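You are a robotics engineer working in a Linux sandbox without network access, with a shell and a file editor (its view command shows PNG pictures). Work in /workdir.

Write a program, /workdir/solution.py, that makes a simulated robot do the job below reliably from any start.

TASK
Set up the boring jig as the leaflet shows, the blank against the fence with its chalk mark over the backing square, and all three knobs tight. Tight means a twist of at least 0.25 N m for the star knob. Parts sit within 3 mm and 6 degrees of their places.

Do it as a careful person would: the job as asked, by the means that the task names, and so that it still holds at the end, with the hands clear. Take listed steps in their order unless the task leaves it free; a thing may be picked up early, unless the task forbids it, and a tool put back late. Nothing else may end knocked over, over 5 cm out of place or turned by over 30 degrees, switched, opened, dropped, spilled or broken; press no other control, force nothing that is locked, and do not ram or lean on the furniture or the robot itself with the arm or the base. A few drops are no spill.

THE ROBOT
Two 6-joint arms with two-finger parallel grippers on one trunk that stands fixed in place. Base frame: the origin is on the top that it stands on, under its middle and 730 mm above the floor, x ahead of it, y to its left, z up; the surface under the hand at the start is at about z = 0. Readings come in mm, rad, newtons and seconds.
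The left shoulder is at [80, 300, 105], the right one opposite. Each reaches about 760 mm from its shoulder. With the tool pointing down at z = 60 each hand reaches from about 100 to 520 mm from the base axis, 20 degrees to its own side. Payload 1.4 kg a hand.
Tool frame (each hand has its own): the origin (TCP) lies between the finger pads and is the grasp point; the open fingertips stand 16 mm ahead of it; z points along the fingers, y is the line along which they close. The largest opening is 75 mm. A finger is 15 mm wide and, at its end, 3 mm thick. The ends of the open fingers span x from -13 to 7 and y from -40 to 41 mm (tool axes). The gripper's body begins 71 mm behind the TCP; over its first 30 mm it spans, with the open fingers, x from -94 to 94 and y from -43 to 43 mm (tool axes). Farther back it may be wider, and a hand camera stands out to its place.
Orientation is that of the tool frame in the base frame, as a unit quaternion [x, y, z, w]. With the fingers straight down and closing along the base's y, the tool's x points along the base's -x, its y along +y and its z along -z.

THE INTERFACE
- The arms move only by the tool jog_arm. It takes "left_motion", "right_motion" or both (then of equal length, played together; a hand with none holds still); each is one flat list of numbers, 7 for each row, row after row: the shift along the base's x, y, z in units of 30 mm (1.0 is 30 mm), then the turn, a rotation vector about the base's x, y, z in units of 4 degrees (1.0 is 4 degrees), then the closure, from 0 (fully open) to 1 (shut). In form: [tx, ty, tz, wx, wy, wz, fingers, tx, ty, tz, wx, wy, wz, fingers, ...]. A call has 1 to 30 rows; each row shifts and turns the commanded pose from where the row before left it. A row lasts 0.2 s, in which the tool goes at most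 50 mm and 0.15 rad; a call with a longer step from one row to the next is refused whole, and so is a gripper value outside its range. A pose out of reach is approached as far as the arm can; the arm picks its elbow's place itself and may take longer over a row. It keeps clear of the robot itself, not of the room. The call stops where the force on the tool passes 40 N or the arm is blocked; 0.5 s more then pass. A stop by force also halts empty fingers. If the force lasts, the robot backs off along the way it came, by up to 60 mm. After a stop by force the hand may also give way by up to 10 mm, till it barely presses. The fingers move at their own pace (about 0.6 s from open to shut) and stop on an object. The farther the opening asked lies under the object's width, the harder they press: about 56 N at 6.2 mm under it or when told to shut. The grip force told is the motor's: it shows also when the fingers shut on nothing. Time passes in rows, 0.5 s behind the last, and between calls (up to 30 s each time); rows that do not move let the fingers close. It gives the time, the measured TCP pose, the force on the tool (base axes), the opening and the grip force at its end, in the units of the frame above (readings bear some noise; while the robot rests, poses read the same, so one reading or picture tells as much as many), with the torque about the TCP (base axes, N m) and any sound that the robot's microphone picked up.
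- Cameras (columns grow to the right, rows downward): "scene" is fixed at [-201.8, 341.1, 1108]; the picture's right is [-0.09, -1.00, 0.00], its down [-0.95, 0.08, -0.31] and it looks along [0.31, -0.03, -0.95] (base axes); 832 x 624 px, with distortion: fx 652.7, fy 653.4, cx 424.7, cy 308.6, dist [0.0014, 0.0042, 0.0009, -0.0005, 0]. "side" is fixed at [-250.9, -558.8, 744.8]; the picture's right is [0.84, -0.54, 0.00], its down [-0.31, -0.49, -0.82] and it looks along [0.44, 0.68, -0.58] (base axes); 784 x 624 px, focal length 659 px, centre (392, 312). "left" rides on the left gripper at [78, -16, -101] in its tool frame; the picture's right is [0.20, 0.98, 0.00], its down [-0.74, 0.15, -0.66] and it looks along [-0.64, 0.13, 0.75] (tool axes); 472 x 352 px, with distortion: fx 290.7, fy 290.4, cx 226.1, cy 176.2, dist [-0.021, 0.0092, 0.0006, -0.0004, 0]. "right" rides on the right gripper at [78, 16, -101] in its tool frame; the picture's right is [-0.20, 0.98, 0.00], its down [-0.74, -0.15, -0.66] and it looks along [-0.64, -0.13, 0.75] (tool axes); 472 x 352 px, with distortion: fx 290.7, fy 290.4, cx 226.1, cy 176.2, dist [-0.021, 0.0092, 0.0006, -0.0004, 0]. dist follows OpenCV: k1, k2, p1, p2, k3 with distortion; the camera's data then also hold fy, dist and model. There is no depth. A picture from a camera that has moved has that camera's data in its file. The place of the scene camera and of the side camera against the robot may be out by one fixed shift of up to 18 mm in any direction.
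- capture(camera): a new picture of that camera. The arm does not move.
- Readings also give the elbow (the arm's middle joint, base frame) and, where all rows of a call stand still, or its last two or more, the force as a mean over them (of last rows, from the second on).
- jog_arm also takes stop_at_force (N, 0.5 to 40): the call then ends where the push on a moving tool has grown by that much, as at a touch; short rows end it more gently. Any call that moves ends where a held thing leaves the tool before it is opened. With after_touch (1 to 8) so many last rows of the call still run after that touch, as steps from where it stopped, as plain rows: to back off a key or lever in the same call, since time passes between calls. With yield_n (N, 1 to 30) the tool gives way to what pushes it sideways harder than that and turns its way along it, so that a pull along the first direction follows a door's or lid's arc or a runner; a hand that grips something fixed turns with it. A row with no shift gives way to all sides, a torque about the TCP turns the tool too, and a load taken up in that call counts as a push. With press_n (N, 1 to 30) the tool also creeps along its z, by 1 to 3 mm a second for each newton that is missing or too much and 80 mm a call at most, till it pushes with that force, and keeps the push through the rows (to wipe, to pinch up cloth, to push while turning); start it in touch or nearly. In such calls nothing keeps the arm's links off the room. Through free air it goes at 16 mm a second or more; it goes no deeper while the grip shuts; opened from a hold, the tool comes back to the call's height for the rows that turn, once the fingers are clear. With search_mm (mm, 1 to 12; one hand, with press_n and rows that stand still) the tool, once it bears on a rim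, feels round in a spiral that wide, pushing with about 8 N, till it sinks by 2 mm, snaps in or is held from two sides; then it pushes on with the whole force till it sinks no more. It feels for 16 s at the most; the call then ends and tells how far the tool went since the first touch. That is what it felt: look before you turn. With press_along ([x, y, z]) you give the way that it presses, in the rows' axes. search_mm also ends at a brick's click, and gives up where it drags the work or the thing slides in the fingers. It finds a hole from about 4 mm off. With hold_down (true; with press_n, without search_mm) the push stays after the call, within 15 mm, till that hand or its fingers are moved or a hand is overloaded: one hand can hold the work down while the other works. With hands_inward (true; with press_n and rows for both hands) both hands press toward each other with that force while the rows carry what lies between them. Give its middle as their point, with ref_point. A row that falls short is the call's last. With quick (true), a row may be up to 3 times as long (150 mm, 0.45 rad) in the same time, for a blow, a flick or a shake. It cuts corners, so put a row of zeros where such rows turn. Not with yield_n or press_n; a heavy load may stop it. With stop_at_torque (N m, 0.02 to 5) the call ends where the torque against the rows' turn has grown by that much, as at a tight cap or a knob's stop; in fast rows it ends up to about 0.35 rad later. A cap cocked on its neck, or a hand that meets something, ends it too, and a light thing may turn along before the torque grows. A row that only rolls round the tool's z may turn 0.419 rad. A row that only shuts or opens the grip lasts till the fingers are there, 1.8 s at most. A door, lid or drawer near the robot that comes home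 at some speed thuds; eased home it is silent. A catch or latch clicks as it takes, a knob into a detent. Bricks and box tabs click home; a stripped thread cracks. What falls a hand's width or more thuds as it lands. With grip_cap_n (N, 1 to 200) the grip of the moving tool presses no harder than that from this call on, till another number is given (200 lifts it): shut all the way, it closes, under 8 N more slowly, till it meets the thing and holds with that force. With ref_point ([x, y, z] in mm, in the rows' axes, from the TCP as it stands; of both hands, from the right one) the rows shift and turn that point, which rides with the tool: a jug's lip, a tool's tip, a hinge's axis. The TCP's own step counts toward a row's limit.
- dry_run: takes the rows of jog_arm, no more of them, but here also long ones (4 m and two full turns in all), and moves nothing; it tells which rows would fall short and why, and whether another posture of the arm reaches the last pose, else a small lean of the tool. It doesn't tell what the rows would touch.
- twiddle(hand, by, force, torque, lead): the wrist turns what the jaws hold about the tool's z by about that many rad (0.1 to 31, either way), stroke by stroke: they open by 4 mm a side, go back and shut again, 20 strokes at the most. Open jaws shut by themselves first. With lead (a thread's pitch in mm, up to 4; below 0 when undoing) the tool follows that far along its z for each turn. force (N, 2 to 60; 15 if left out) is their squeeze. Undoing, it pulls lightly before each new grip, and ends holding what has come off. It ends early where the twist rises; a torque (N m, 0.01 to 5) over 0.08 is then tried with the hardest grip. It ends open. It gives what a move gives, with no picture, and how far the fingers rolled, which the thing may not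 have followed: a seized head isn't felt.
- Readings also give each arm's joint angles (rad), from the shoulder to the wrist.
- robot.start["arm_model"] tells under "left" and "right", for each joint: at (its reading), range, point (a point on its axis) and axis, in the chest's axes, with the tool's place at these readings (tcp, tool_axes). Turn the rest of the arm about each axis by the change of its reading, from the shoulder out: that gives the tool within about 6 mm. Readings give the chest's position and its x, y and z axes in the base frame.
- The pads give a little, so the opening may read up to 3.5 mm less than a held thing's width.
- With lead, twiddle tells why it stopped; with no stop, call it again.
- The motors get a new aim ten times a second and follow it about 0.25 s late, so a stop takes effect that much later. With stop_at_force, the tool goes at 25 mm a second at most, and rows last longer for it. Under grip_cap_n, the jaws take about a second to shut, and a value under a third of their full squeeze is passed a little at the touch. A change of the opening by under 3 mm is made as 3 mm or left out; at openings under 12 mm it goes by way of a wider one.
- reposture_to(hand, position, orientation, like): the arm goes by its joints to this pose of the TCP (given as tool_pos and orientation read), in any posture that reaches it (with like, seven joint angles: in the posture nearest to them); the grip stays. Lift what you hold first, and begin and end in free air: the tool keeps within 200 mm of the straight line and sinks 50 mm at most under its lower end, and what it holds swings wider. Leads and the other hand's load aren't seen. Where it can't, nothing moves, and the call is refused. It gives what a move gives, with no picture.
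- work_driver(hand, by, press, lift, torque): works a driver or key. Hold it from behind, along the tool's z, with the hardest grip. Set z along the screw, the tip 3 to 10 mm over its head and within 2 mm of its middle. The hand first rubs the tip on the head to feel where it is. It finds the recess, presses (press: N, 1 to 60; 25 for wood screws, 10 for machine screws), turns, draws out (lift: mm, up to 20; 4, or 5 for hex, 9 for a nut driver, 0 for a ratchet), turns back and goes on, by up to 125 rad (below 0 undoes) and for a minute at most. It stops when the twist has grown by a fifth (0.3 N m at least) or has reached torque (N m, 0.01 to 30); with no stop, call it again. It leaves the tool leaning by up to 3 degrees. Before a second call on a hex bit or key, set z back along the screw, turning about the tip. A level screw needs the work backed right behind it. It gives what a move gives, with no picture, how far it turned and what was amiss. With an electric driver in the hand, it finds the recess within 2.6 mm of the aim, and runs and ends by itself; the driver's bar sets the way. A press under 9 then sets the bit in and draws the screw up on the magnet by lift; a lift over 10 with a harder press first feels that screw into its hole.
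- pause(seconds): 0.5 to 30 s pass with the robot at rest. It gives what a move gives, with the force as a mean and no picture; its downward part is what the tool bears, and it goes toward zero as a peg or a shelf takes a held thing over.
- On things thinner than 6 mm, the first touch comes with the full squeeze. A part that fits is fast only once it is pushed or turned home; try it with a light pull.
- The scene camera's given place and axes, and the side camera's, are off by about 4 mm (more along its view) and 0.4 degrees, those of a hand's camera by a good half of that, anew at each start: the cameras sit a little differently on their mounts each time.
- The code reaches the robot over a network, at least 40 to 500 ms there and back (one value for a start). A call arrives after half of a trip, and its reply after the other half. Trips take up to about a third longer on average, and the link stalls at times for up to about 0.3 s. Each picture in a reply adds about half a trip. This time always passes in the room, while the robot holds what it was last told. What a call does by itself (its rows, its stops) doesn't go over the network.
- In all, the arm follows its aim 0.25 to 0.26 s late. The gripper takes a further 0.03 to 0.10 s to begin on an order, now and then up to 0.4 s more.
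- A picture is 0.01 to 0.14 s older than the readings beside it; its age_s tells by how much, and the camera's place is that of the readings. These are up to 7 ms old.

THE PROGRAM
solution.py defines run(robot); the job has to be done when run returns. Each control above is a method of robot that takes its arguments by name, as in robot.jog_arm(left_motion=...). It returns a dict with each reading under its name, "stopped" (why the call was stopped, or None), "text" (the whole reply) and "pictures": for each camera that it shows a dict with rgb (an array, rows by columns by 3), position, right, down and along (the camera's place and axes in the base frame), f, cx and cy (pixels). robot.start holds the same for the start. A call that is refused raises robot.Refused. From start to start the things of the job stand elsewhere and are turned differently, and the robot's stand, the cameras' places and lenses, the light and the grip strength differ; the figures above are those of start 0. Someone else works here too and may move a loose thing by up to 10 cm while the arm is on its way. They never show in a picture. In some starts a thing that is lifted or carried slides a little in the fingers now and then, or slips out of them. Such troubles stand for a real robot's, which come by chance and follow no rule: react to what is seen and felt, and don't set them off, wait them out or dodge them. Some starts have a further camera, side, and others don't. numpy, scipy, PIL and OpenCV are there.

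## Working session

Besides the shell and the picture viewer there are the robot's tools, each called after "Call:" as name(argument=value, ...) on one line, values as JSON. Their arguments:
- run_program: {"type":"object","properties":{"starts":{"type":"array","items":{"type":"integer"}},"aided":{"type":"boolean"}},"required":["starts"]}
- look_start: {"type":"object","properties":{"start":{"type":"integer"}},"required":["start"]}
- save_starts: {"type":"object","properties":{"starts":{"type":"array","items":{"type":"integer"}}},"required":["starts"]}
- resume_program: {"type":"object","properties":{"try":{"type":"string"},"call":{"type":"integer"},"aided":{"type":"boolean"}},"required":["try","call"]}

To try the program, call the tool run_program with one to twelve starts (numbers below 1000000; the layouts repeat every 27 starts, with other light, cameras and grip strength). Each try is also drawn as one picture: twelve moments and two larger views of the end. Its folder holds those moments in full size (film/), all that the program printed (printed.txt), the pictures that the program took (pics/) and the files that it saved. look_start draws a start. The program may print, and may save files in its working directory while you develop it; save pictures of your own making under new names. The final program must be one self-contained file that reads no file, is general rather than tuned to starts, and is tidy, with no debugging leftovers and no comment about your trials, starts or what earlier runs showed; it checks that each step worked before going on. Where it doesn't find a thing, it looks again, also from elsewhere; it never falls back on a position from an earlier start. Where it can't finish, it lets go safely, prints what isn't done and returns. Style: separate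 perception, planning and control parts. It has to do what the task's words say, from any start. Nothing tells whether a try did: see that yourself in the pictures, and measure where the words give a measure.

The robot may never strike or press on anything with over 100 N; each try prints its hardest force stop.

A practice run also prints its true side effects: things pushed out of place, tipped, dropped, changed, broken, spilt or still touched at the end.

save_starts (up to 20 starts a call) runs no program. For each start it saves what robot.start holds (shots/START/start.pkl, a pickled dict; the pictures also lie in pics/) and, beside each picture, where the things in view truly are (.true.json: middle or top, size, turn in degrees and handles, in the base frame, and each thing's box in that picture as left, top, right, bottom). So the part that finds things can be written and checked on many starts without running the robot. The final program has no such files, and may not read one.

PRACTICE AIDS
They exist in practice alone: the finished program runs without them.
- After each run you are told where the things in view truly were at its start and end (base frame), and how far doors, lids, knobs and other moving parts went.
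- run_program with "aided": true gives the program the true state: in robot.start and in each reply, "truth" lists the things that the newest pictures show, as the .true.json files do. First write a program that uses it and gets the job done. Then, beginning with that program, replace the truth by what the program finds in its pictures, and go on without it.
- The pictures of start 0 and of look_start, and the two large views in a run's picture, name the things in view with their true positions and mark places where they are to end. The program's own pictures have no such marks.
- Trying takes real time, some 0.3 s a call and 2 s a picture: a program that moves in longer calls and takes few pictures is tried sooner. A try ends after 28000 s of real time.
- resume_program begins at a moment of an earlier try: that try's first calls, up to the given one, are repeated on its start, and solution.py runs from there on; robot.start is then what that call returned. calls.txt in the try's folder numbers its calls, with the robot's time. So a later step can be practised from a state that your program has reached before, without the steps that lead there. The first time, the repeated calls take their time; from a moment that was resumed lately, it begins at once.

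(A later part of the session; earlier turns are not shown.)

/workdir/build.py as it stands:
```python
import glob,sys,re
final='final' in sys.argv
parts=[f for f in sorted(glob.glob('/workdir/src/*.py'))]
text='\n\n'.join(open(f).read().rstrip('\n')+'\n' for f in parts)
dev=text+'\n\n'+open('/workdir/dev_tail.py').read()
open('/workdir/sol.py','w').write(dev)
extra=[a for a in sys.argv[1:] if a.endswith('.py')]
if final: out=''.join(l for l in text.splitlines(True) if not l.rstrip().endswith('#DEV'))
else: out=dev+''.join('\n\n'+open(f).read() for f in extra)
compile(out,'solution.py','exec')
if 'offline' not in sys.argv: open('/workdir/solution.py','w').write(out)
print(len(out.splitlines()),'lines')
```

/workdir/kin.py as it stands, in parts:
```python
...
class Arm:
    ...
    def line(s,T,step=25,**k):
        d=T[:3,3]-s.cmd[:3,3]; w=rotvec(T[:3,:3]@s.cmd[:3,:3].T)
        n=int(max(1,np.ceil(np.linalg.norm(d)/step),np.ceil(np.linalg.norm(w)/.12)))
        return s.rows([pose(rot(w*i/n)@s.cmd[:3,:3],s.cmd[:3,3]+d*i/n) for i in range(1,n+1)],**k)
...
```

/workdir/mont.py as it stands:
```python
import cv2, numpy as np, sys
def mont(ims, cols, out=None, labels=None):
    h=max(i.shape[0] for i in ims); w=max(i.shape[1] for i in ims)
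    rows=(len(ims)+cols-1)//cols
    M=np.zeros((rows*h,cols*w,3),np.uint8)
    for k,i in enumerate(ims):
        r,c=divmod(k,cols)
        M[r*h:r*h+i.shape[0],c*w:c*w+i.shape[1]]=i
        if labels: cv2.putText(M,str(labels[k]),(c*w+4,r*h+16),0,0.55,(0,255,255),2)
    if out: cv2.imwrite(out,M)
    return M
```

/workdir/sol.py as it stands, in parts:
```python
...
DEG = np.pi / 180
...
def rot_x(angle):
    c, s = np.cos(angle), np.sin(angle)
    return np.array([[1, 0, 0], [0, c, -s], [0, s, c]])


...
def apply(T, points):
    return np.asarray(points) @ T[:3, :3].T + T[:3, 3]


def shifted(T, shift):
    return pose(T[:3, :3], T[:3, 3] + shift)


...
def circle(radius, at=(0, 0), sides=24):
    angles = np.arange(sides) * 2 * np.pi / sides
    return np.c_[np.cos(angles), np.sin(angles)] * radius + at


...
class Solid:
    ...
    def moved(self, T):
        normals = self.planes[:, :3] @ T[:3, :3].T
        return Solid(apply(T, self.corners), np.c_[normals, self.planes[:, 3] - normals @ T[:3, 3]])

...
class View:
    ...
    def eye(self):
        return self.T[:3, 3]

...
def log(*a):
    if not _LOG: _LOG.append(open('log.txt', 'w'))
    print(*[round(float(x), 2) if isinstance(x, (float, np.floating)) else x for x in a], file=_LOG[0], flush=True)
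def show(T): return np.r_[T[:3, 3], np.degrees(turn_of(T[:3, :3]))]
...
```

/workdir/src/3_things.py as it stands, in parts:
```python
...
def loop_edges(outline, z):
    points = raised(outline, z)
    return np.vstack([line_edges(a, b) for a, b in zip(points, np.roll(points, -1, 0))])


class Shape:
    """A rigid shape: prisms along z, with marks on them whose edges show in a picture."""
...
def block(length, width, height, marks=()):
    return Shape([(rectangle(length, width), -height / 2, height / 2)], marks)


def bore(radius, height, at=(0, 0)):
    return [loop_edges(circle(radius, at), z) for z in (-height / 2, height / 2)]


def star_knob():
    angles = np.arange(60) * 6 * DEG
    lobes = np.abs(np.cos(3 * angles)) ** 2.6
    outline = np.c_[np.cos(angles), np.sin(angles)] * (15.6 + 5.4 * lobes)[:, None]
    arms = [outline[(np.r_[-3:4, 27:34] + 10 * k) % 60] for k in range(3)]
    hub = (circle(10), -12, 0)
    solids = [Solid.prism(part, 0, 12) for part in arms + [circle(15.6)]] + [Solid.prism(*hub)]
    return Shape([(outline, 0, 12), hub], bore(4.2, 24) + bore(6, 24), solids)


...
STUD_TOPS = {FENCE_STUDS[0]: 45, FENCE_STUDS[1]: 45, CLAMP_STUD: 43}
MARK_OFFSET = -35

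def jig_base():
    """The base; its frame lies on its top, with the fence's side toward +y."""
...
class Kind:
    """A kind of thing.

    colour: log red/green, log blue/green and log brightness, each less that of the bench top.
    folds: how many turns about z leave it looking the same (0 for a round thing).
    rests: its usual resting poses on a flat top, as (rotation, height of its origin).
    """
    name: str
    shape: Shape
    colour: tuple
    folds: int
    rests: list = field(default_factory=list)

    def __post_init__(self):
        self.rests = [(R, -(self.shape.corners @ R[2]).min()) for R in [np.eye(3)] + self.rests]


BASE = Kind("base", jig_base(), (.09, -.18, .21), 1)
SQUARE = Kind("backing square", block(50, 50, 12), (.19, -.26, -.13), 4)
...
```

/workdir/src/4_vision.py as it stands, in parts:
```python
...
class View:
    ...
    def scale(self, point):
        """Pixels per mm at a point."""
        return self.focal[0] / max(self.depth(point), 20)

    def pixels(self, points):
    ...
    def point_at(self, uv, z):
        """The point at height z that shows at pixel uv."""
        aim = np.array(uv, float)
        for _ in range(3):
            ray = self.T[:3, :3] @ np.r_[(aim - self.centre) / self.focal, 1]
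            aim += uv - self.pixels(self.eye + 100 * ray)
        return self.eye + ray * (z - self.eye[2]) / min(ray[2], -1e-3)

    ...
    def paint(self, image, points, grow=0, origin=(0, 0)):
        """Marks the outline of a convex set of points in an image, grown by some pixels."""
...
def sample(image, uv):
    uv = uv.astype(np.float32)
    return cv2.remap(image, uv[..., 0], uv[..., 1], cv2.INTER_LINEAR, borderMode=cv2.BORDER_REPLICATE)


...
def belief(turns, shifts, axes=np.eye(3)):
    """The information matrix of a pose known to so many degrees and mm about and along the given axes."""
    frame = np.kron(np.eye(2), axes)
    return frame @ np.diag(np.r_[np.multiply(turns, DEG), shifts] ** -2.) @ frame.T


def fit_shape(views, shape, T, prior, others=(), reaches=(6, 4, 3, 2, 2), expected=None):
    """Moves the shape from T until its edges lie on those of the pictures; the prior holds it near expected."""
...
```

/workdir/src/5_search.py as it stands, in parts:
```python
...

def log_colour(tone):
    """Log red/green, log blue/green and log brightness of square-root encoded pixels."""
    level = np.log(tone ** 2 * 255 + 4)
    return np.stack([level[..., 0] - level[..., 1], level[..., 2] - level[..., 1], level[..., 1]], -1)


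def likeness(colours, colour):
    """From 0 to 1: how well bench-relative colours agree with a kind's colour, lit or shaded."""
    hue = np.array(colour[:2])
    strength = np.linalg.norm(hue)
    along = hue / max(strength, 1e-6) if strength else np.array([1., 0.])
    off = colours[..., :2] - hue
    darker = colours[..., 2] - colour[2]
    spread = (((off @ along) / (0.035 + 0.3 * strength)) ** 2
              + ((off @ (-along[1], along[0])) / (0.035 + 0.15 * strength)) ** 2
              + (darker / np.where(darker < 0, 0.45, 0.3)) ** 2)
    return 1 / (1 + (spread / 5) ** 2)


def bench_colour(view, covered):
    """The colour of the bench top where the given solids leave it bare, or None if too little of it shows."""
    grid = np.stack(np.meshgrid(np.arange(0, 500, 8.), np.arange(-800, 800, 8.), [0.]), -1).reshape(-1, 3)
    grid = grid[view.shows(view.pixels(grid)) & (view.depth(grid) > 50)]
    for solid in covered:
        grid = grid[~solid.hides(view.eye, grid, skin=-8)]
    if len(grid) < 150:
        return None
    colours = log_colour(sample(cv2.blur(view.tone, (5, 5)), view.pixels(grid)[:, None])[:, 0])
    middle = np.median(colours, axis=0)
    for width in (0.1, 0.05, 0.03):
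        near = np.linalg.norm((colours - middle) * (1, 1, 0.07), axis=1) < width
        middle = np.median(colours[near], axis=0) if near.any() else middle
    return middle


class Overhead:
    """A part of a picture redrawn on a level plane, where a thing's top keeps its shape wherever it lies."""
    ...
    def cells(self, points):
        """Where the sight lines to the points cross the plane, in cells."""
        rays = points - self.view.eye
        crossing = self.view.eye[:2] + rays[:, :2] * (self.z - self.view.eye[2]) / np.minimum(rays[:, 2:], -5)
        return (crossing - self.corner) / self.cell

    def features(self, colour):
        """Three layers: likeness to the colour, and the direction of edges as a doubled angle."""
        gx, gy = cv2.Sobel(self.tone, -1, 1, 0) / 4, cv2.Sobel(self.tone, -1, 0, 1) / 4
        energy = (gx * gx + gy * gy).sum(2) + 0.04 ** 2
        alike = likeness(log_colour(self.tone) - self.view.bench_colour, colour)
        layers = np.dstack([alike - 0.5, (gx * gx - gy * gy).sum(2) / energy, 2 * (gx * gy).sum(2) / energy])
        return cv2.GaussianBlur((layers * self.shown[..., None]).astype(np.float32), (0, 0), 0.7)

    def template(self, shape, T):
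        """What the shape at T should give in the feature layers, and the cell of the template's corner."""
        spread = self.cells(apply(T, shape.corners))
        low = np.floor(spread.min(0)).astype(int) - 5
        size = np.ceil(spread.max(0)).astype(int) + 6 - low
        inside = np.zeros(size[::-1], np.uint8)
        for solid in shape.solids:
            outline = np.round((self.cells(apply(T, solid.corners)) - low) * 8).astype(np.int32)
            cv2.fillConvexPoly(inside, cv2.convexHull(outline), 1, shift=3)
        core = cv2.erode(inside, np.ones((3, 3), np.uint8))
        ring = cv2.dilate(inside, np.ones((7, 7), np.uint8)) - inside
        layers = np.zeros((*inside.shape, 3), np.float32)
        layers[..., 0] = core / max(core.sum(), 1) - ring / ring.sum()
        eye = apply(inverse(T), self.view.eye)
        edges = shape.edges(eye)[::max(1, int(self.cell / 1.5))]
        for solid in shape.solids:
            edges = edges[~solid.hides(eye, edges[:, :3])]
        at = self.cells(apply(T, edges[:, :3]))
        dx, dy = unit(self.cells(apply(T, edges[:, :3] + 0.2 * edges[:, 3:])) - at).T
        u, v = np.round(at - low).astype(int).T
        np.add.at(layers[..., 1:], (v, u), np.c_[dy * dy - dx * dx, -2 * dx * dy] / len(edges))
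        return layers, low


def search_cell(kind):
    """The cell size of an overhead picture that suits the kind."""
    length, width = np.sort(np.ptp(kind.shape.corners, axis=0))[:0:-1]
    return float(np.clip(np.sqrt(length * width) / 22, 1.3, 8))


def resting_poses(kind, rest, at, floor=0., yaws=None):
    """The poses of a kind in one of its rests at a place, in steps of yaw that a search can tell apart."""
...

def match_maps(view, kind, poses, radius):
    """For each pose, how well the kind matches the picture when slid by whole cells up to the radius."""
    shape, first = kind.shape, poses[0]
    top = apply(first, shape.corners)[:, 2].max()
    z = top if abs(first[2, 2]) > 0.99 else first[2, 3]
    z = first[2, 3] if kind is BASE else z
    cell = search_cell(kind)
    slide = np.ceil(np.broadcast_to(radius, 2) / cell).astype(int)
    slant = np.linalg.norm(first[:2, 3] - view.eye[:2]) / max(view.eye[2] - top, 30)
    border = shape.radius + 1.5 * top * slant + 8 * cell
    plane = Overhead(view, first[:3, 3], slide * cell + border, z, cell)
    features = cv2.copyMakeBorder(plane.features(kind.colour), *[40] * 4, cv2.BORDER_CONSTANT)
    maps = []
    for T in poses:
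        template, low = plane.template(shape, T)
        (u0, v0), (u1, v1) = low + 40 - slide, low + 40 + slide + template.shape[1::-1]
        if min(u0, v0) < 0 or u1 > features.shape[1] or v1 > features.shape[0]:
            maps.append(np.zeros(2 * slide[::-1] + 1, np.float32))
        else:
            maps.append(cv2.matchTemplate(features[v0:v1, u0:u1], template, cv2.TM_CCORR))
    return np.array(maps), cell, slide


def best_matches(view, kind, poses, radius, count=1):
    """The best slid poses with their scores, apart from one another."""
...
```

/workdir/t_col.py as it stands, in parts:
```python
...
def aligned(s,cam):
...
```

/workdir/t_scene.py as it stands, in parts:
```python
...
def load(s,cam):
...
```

View /workdir/v/a.png

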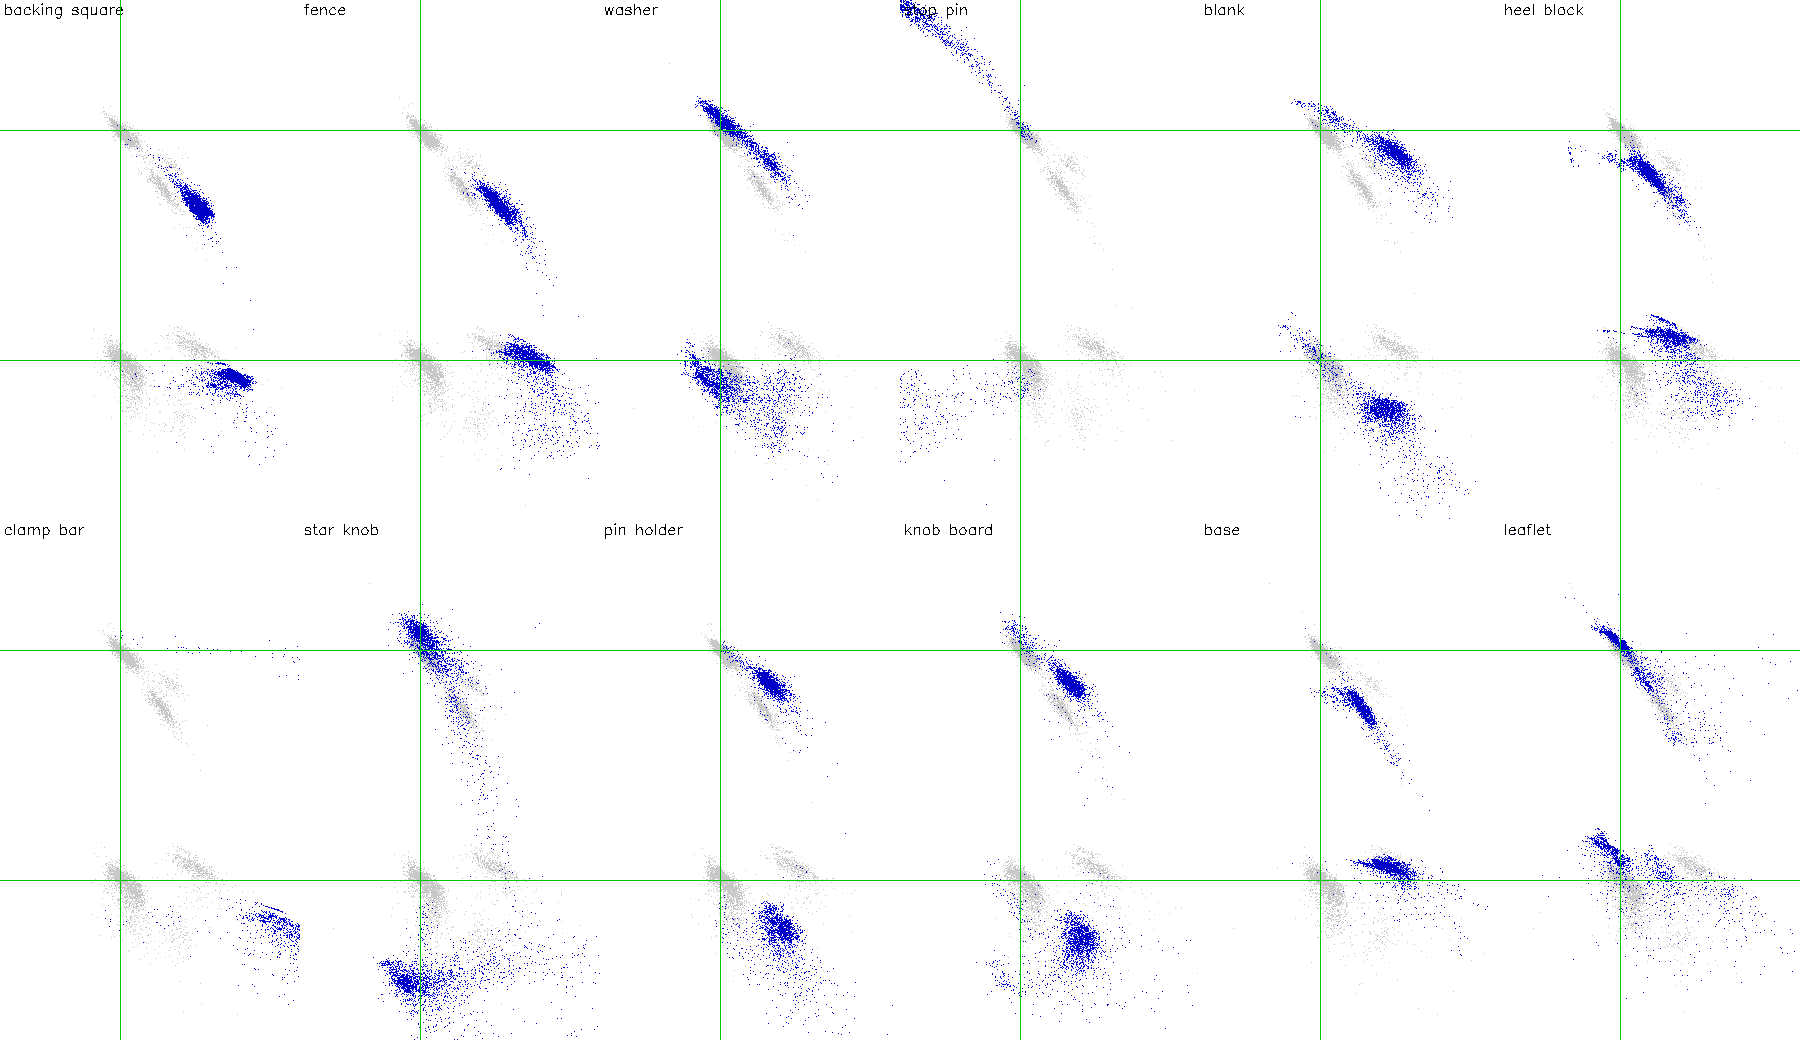

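```bash
cd /workdir && python3 - <<'E'
s=open('src/3_things.py').read()
a=s.index('BASE = Kind(')
s=s[:a]+'''BASE = Kind("base", jig_base(), (.29, -.09, .12), 1)
SQUARE = Kind("backing square", block(50, 50, 12), (.46, -.06, -.17), 4)
FENCE = Kind("fence", block(280, 40, 30, bore(4.5, 30, (-115, 0)) + bore(4.5, 30, (115, 0))), (.45, -.05, .03), 2)
WASHER = Kind("washer", Shape([(circle(12), -1.5, 1.5)], bore(4.5, 3)), (-.02, .03, -.1), 0)
KNOB = Kind("star knob", star_knob(), (0, .04, -1.15), 6, [rot_x(50 * DEG), rot_x(90 * DEG), rot_x(180 * DEG)])
PIN = Kind("stop pin", Shape([(circle(10), -4, 18), (circle(5), -18, -4)]), (-.8, .1, -.4), 0,
           [rot_x(90 * DEG), rot_x(180 * DEG)])
HEEL = Kind("heel block", block(36, 24, 26), (.21, -.07, .25), 2)
BLANK = Kind("blank", block(130, 46, 22, [loop_edges(circle(r, (MARK_OFFSET, 0), 36), 11) for r in (17.9, 20.1)]),
             (.27, .11, -.55), 1)
BAR = Kind("clamp bar", block(94, 28, 14, bore(4.5, 14)), (.85, .8, -.68), 2)
BOARD = Kind("knob board", block(160, 124, 15), (.23, .01, -.65), 2)
HOLDER = Kind("pin holder", block(90, 40, 20), (.24, .02, -.5), 2)
LEAFLET = Kind("leaflet", block(420, 300, 2), (-.05, .01, .35), 1, [rot_x(60 * DEG)])
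'''
s=s.replace("colour: log red/green, log blue/green and log brightness, each less that of the bench top.","colour: warmth, tint and lightness (see log_colour), each less that of the bench top.")
s=s.replace("** 2.6","** 2.14").replace("(15.6 + 5.4 * lobes)","(15 + 6 * lobes)").replace("circle(15.6)","circle(15)").replace("bore(6, 24)","bore(6.1, 24)").replace("MARK_OFFSET = -35","MARK_OFFSET = -35.9")
open('src/3_things.py','w').write(s)
s=open('src/5_search.py').read()
a=s.index('def log_colour'); b=s.index('def bench_colour')
s=s[:a]+'''def log_colour(tone):
    """Warmth (red over blue), tint (both over green) and lightness of square-root encoded pixels, as logs."""
    red, green, blue = np.moveaxis(np.log(tone ** 2 * 255 + 4), -1, 0)
    return np.stack([red - blue, red + blue - 2 * green, green], -1)


def colour_odds(colours, colour):
    """How well bench-relative colours agree with one colour; shade makes a surface darker and warmer."""
    warmth, tint, light = np.moveaxis(colours - colour, -1, 0)
    shade = np.maximum(-light, 0)
    spread = (((warmth - 0.12 * shade) / (0.055 + 0.15 * abs(colour[0]) + 0.04 * shade)) ** 2
              + (tint / (0.03 + 0.2 * abs(colour[1]))) ** 2 + (light / np.where(light < 0, 0.4, 0.22)) ** 2)
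    return (1 + spread / 8) ** -4


def likeness(colours, kind):
    """From 0 to 1: how sure it is that bench-relative colours belong to the kind."""
    odds = colour_odds(colours, kind.colour)
    bench = 0 if kind is WASHER else colour_odds(colours, (0, 0, 0))
    return odds / (odds + bench + 0.06)


'''+s[b:]
s=s.replace("for width in (0.1, 0.05, 0.03):","for width in (0.14, 0.07, 0.04):").replace("(1, 1, 0.07)","(1, 1, 0.1)")
a=s.index('    def features'); b=s.index('    def template')
s=s[:a]+'''    def cover(self, solids):
        """A mask of the cells in which the solids show."""
        mask = np.zeros(self.shown.shape, np.uint8)
        for solid in solids:
            outline = np.round(np.clip(self.cells(solid.corners), -2000, 2000) * 8).astype(np.int32)
            cv2.fillConvexPoly(mask, cv2.convexHull(outline), 1, shift=3)
        return mask

    def features(self, kind, others):
        """Three layers: likeness to the kind's colour, and the direction of edges as a doubled angle."""
        gx, gy = cv2.Sobel(self.tone, -1, 1, 0) / 4, cv2.Sobel(self.tone, -1, 0, 1) / 4
        energy = (gx * gx + gy * gy).sum(2) + 0.04 ** 2
        alike = likeness(log_colour(self.tone) - self.view.bench_colour, kind)
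        layers = np.dstack([alike, (gx * gx - gy * gy).sum(2) / energy, 2 * (gx * gy).sum(2) / energy])
        layers[~self.shown] = (0.2, 0, 0)
        layers[cv2.dilate(self.cover(others), np.ones((3, 3), np.uint8)) > 0] = 0
        return cv2.GaussianBlur(layers.astype(np.float32), (0, 0), 0.7)

'''+s[b:]
a=s.index('def match_maps')
s=s[:a]+'''def best_matches(view, kind, poses, radius, count=1, others=()):
    """Slides each of the poses by up to the radius and gives the best (score, pose) pairs, apart from each other."""
    shape, first, cell = kind.shape, poses[0], search_cell(kind)
    top = apply(first, shape.corners)[:, 2].max()
    z = top if abs(first[2, 2]) > 0.99 and kind is not BASE else first[2, 3]
    slide = np.ceil(np.broadcast_to(radius, 2) / cell).astype(int)
    slant = np.linalg.norm(first[:2, 3] - view.eye[:2]) / max(view.eye[2] - top, 30)
    border = shape.radius + min(1.5 * top * slant, 2 * shape.radius) + 8 * cell
    plane = Overhead(view, first[:3, 3], slide * cell + border, z, cell)
    features = plane.features(kind, others)
    maps = np.zeros((len(poses), *(2 * slide[::-1] + 1)), np.float32)
    for i, T in enumerate(poses):
        if np.abs(plane.cells(apply(T, shape.corners)) - plane.cells(T[None, :3, 3])).max() < border / cell - 7:
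            template, low = plane.template(shape, T)
            (u0, v0), (u1, v1) = low - slide, low + slide + template.shape[1::-1]
            if min(u0, v0) >= 0 and u1 <= features.shape[1] and v1 <= features.shape[0]:
                maps[i] = cv2.matchTemplate(features[v0:v1, u0:u1], template, cv2.TM_CCORR)
    which, scores = maps.argmax(0), maps.max(0)
    found = []
    for _ in range(count):
        v, u = np.unravel_index(scores.argmax(), scores.shape)
        found.append((float(scores[v, u]), shifted(poses[which[v, u]], np.r_[((u, v) - slide) * cell, 0])))
        cv2.circle(scores, (int(u), int(v)), int(0.8 * shape.radius / cell), -1., -1)
    return found


def colour_contrast(view, kind, T, others=()):
    """How much more the shape's area has the kind's colour than its surroundings, and the share of it in view."""
    inside, covered = np.zeros_like(view.hidden), np.zeros_like(view.hidden)
    for solid in kind.shape.solids:
        view.paint(inside, apply(T, solid.corners))
    for solid in others:
        view.paint(covered, solid.corners)
    area = cv2.contourArea(cv2.convexHull(view.pixels(apply(T, kind.shape.corners)).astype(np.float32)))
    width = int(np.clip(np.sqrt(area) / 8, 2, 8))
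    ring = cv2.dilate(inside, np.ones((2 * width + 1,) * 2, np.uint8)) > cv2.dilate(inside, np.ones((3, 3), np.uint8))
    open_ = (view.hidden == 0) & (covered == 0)
    inside = (inside > 0) & open_
    if inside.sum() < 10:
        return 0., 0.
    means = [likeness(log_colour(view.tone[part]) - view.bench_colour, kind).sum() / max(part.sum(), 1)
             for part in (inside, ring & open_)]
    return means[0] - 0.7 * means[1], min(inside.sum() / area, 1.)


@dataclass
class Sighting:
    """A thing as one picture shows it; merit runs from 0 (not there) to about 1."""
    T: np.ndarray
    merit: float
    support: float
    contrast: float
    share: float


def confirm(view, kind, T, prior, others=()):
    """Fits the kind near T and rates how well the picture bears it out."""
    reach = np.clip(2 * search_cell(kind) * view.scale(T[:3, 3]), 3, 8)
    fit = fit_shape([view], kind.shape, T, prior, others, (reach, 0.7 * reach, 2.5, 2, 2))
    contrast, share = colour_contrast(view, kind, fit.T, others)
    merit = fit.support / 0.7 * np.clip(contrast / 0.55, 0, 1.2) * min(1, 0.3 + 1.4 * share)
    return Sighting(fit.T, merit, fit.support, contrast, share)
'''
open('src/5_search.py','w').write(s)
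E
python3 build.py offline
cat > t_det.py <<'E'
from t_col import *
R={}; cam=sys.argv[1]; t0=time.time()
for s in range(int(sys.argv[2]),int(sys.argv[3])):
    v,th=aligned(s,cam)
    if v is None: continue
    P=belief((.5,.5,30),(30,30,3))
    k=BASE; c=best_matches(v,k,resting_poses(k,k.rests[0],(300,150),yaws=(-1.9,-1.25)),(200,600),1)
    B=confirm(v,k,best_matches(v,k,resting_poses(k,k.rests[0],c[0][1][:3,3],yaws=(-1.9,-1.25)),20)[0][1],P); bs=[BASE.shape.solids[0].moved(B.T)]
    k=LEAFLET; L=[]
    for _,T in best_matches(v,k,resting_poses(k,k.rests[1],B.T[:3,3]+(310,0,0),yaws=(-1.75,-1.4)),(80,170),4,bs):
        L.append(confirm(v,k,best_matches(v,k,resting_poses(k,k.rests[1],T[:3,3],yaws=(-1.75,-1.4)),25,1,bs)[0][1],P,bs))
    L=max(L,key=lambda x:x.support); print(s,'B %.2f'%B.merit,'L %.2f %.2f %.2f'%(L.support,L.contrast,L.share),(L.T[:3,3]-B.T[:3,3]).round(),end=' | ' if s%2==0 else '\n')
    ot=bs+[LEAFLET.shape.solids[0].moved(L.T)]; board=None
    for k in (BOARD,HOLDER,FENCE,SQUARE,BLANK,HEEL,BAR,PIN,KNOB,WASHER):
        tr=[T for kk,T,_ in th if kk is k]; out=[]
        cen,rad,fl=((260,B.T[1,3]+30),(290,450),0) if k is not WASHER else (board[:3,3],90,23)
        for sc,T in best_matches(v,k,resting_poses(k,k.rests[0],cen,fl),rad,7 if k is KNOB else 4,ot):
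            y=np.arctan2(T[1,0],T[0,0]); ps=resting_poses(k,k.rests[0],T[:3,3],fl) if k.shape.radius<40 or k is BLANK else resting_poses(k,k.rests[0],T[:3,3],fl,(y-.15,y+.15))
            sc2,T=best_matches(v,k,ps,14,1,ot)[0]; g=confirm(v,k,T,P if k is not KNOB else belief((.5,.5,30),(30,30,10)),ot)
            d=min([np.linalg.norm(t[:2,3]-g.T[:2,3]) for t in tr] or [-1]); out.append(g)
            R.setdefault(k.name,[]).append((s,d,sc,sc2,g.support,g.contrast,g.share,g.merit,*g.T[:2,3]))
        if k is BOARD: board=max(out,key=lambda g:g.merit).T
        R.setdefault('n'+k.name,[]).append((s,len(tr)))
print(time.time()-t0); pickle.dump(R,open('det_%s_%s.pkl'%(cam,sys.argv[2]),'wb'))
E
(python3 t_det.py scene 0 20 > o1.txt &  python3 t_det.py scene 20 40 > o2.txt; wait); cat o1.txt o2.txt
cat > t_det2.py <<'E'
import pickle,glob,numpy as np,cv2
from mont import mont
R={}
for f in glob.glob('det_scene_*.pkl'):
    for k,v in pickle.load(open(f,'rb')).items(): R.setdefault(k,[]).extend(v)
ims=[]
for k,v in R.items():
    if k[0]=='n': continue
    v=np.array(v); im=np.full((330,360,3),255,np.uint8); ok=(v[:,1]>=0)&(v[:,1]<15)
    for r,o in zip(v,ok): cv2.circle(im,(int(20+r[4]*330),int(300-r[5]*280)),2+int(2*r[6]),(0,160,0) if o else (255,0,0) if r[1]<0 else (0,0,255),1)
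    cv2.putText(im,'%s %d/%d'%(k,ok.sum(),sum(n for s,n in R['n'+k])),(3,14),0,.5,(0,0,0))
    for g in (0,.25,.5,.75,1): cv2.line(im,(int(20+g*330),20),(int(20+g*330),300),(220,220,220)); cv2.line(im,(20,int(300-g*280)),(350,int(300-g*280)),(220,220,220))
    ims.append(im)
mont(ims,5,'v/a.png')
E
python3 t_det2.py
```

```text
741 lines
0 B 1.16 L 0.68 0.24 0.64 [284. -52.  89.] | 1 B 1.33 L 0.94 0.30 0.71 [318. -53.  89.]
2 B 0.97 L 0.80 0.32 0.96 [298. -85. 106.] | 3 B 0.31 L 0.67 0.24 0.82 [ 327. -132.  103.]
4 B 1.20 L 0.70 0.31 0.85 [327.  -8.  97.] | 5 B 1.28 L 0.90 0.17 0.74 [311.  25.  99.]
6 B 1.20 L 0.63 0.31 0.86 [308. -31.  96.] | 7 B 1.09 L 0.78 0.24 0.79 [323. -15. 102.]
8 B 1.27 L 0.69 0.20 0.24 [ 277. -210.   86.] | 9 B 1.17 L 0.72 0.21 0.94 [327. -32.  85.]
10 B 1.27 L 0.88 0.25 1.00 [300.  58. 100.] | 11 B 1.10 L 0.80 0.27 0.71 [318.  -9. 104.]
12 B 1.32 L 0.88 0.26 0.82 [320.   4. 100.] | 13 B 1.18 L 0.86 0.19 0.84 [329.  -9.  98.]
14 B 1.06 L 0.84 0.23 1.00 [319.   4. 100.] | 15 B 1.23 L 0.84 0.25 0.88 [330.  20.  99.]
16 B 1.25 L 0.74 0.22 0.98 [ 324. -123.   85.] | 17 B 1.15 L 0.88 0.20 0.99 [284. -10. 100.]
18 B 1.28 L 0.61 0.23 0.98 [308. -25.  79.] | 19 B 1.24 L 0.88 0.31 0.64 [334.   4.  99.]
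124.47473764419556
20 B 0.97 L 0.67 0.31 0.88 [325. 116.  94.] | 21 B 1.18 L 0.66 0.33 0.99 [253. -35.  74.]
22 B 1.04 L 0.66 0.19 0.77 [266. -14. 105.] | 23 B 1.05 L 0.76 0.32 1.00 [318. -59. 101.]
24 B 0.88 L 0.73 0.27 0.79 [316. -24. 102.] | 25 B 1.03 L 0.88 0.26 0.78 [318. -44.  99.]
26 B 1.21 L 0.85 0.28 1.00 [310. -76. 100.] | 27 B 1.39 L 0.84 0.26 0.66 [287. -50. 100.]
28 B 1.28 L 0.71 0.36 0.77 [260. -60.  86.] | 29 B 1.14 L 0.87 0.27 1.00 [300. -89.  99.]
30 B 1.08 L 0.76 0.25 0.85 [322.  18.  99.] | 31 B 1.00 L 0.65 0.32 0.92 [329.  -7. 105.]
32 B 1.26 L 0.52 0.25 0.92 [329.  30.  83.] | 33 B 1.03 L 0.68 0.29 0.84 [306. -25. 103.]
34 B 1.15 L 0.67 0.28 0.90 [322. -15. 103.] | 35 B 1.25 L 0.91 0.27 0.85 [ 306. -100.   96.]
36 B 0.93 L 0.78 0.25 0.20 [342. -29.  89.] | 37 B 1.24 L 0.84 0.20 1.00 [300.  57. 100.]
38 B 1.34 L 0.86 0.25 0.71 [322.  -7.  99.] | 39 B 1.30 L 0.88 0.29 0.80 [320.   5. 101.]
124.739666223526
```

View /workdir/v/a.png

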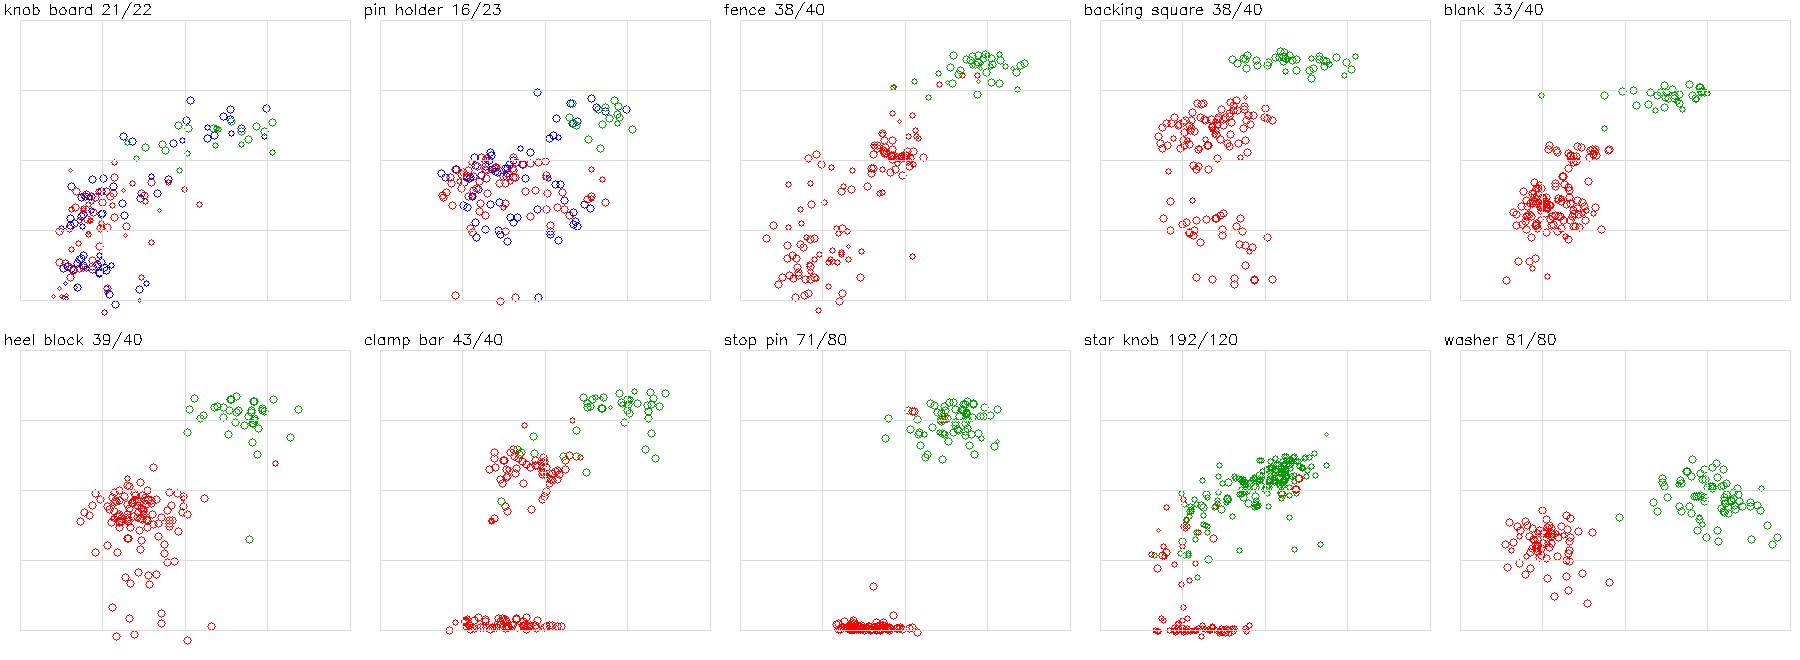

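```bash
cd /workdir && cat > t_leaf.py <<'E'
from t_col import *
acc=[]
for s,off in ((10,(300,58)),(14,(319,4)),(17,(284,-10)),(26,(310,-76)),(29,(300,-89)),(37,(300,57))):
    v,th=aligned(s,'scene'); P=belief((.5,.5,30),(30,30,3))
    k=BASE; c=best_matches(v,k,resting_poses(k,k.rests[0],(300,150),yaws=(-1.9,-1.25)),(200,600),1)
    B=confirm(v,k,best_matches(v,k,resting_poses(k,k.rests[0],c[0][1][:3,3],yaws=(-1.9,-1.25)),20)[0][1],P)
    k=LEAFLET; L=confirm(v,k,best_matches(v,k,resting_poses(k,k.rests[1],B.T[:3,3]+(*off,0),yaws=(-1.75,-1.4)),10,1)[0][1],belief((3,3,30),(30,30,10)))
    print(s,L.support,L.T[:3,3],B.T[2,3],np.degrees(np.arccos(L.T[2,2])))
    g=np.stack(np.meshgrid(np.arange(-220,220,.5),np.arange(160,-160,-.5),[1.]),-1)[:,:,0]
    acc.append(sample(v.rgb,v.pixels(apply(L.T,g))).astype(float))
im=np.mean(acc,0).astype(np.uint8)[...,::-1].copy()
for x in range(-200,201,50): cv2.putText(im,str(x),((x+220)*2,12),0,.4,(0,0,255)); cv2.line(im,((x+220)*2,0),((x+220)*2,20),(0,0,255))
for y in range(-150,151,50): cv2.putText(im,str(y),(0,(160-y)*2),0,.4,(0,0,255)); cv2.line(im,(0,(160-y)*2),(20,(160-y)*2),(0,0,255))
cv2.imwrite('v/a.png',im)
g=np.mean(acc,0).mean(2)
for name,pr,o,sg in (('x',np.percentile(g[90:600],85,axis=0),-220,1),('y',np.percentile(g[:,40:840],85,axis=1),160,-1)):
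    d=pr[2:-2]-np.minimum(pr[:-4],pr[4:]); print(name,[o+sg*(i+2)/2 for i in range(1,len(d)-1) if d[i]<-2.5 and d[i]<=d[i-1] and d[i]<d[i+1]])
E
python3 t_leaf.py
```

```text
10 0.8786466339787046 [575.48   8.61 140.75] 40.63009774926719 59.973720962563654
14 0.8484533758963433 [545.66   3.76 142.61] 41.448638383564706 59.9196142291333
17 0.9002983121086177 [561.14  40.8  142.19] 40.30206140263339 59.816110058509175
26 0.858328588084614 [537.15 226.13 143.33] 42.438461096422095 59.693569925628424
29 0.8754968245685638 [578.07 260.65 137.33] 36.61822514122606 59.78711804807878
37 0.846445614525134 [573.95   8.06 150.12] 49.74201042804757 60.06221099238508
x [-200.5, -100.5, 0.0, 101.0, 200.5]
y [118.5, 31.5, -55.5]
```

View /workdir/v/a.png

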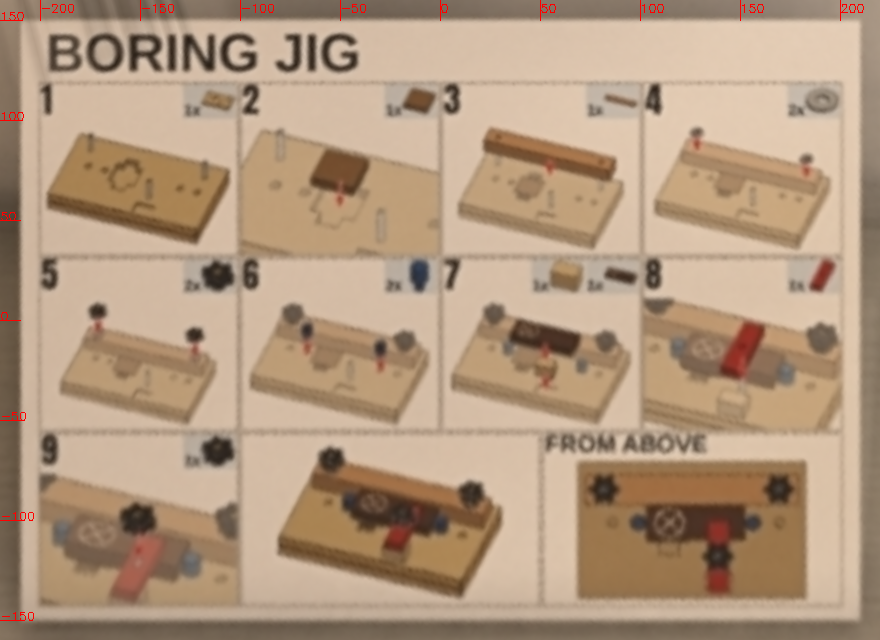

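```bash
cd /workdir && python3 fin2.py | tail -17 | cut -c1-220; cat > t_edge.py <<'E'
from t_col import *
for s,pts in ((0,[(137,70),(112,498),(220,491)]),(3,[(277,5),(18,293)]),(2,[(60,130),(168,555)]),(11,[(110,68),(74,480)]),(5,[(57,532)])):
    v,th=aligned(s,'scene'); w=[T for k,T,_ in th if k is WASHER]
    k=BASE; c=best_matches(v,k,resting_poses(k,k.rests[0],(300,150),yaws=(-1.9,-1.25)),(200,600),1)[0][1]
    print(s,c[:2,3],[(v.point_at(np.array(p,float),0)-c[:3,3])[:2].round() for p in pts])
E
python3 t_edge.py; python3 cal4.py | cut -c1-200 | tail -4
```

```text
8 0.8134031141150955 0.40271966100034284
9 0.8141968822500213 0.3998024072395269
[[[  5.86  -0.12  16.29]
  [  6.48   2.59  16.71]
  [  6.91   7.36 -11.51]
  [  7.03  23.64 -50.74]
  [ -8.06  -0.31  13.6 ]
  [-44.91   1.55 -31.4 ]]

 [[  5.67   0.43  16.61]
  [  6.83   2.74  16.14]
  [  6.81   7.52 -10.98]
  [  6.94  23.86 -50.65]
  [ -5.58  -0.09  15.35]
  [-45.57   1.7  -30.72]]]
[ 0.09 -0.   -0.16 -1.5   0.06  0.09] [ 0.16 -0.1  -0.1  -1.26  0.28  0.01] [-0.1   0.33  0.09  2.57  1.43 -0.1 ] [ 0.01  0.08  0.03 -0.2  -0.24 -0.17] [0.16 0.14 0.14 1.34 1.39 2.76]
true cam [  78.44  -16.25 -100.03] [2.24 1.34 2.04] given [  78.14  -16.23 -100.06] [0.3  0.29 0.32]
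0 [228. 302.] [array([481., 536.]), array([-353.,  536.]), array([-357.,  361.])]
3 [276. 590.] [array([474., 409.]), array([-355.,  393.])]
2 [276. 350.] [array([468., 533.]), array([-361.,  536.])]
11 [228. 302.] [array([472., 536.]), array([-362.,  532.])]
5 [228.  -2.] [array([-355.,  535.])]
   rms [0.2  0.13 0.11 0.11 0.19 0.21 0.32 0.35 0.2 ]
2 364 off [ 0.29 -0.53  0.53 -1.21  1.47  1.77] he [-0.14  0.28  0.1 ] [ 2.41  4.21 -2.75] B [3.06 0.88 2.99] 
   c [ 0.    0.03 -0.15  0.42 -0.76  0.  ] dir [-0.12 -0.01 -0.01 -0.01 -0.03 -0.04] gsign [ 0.   -0.   -0.    0.03  0.06 -0.  ] 
   rms [0.2  0.13 0.11 0.11 0.19 0.21 0.32 0.35 0.2 ]
```

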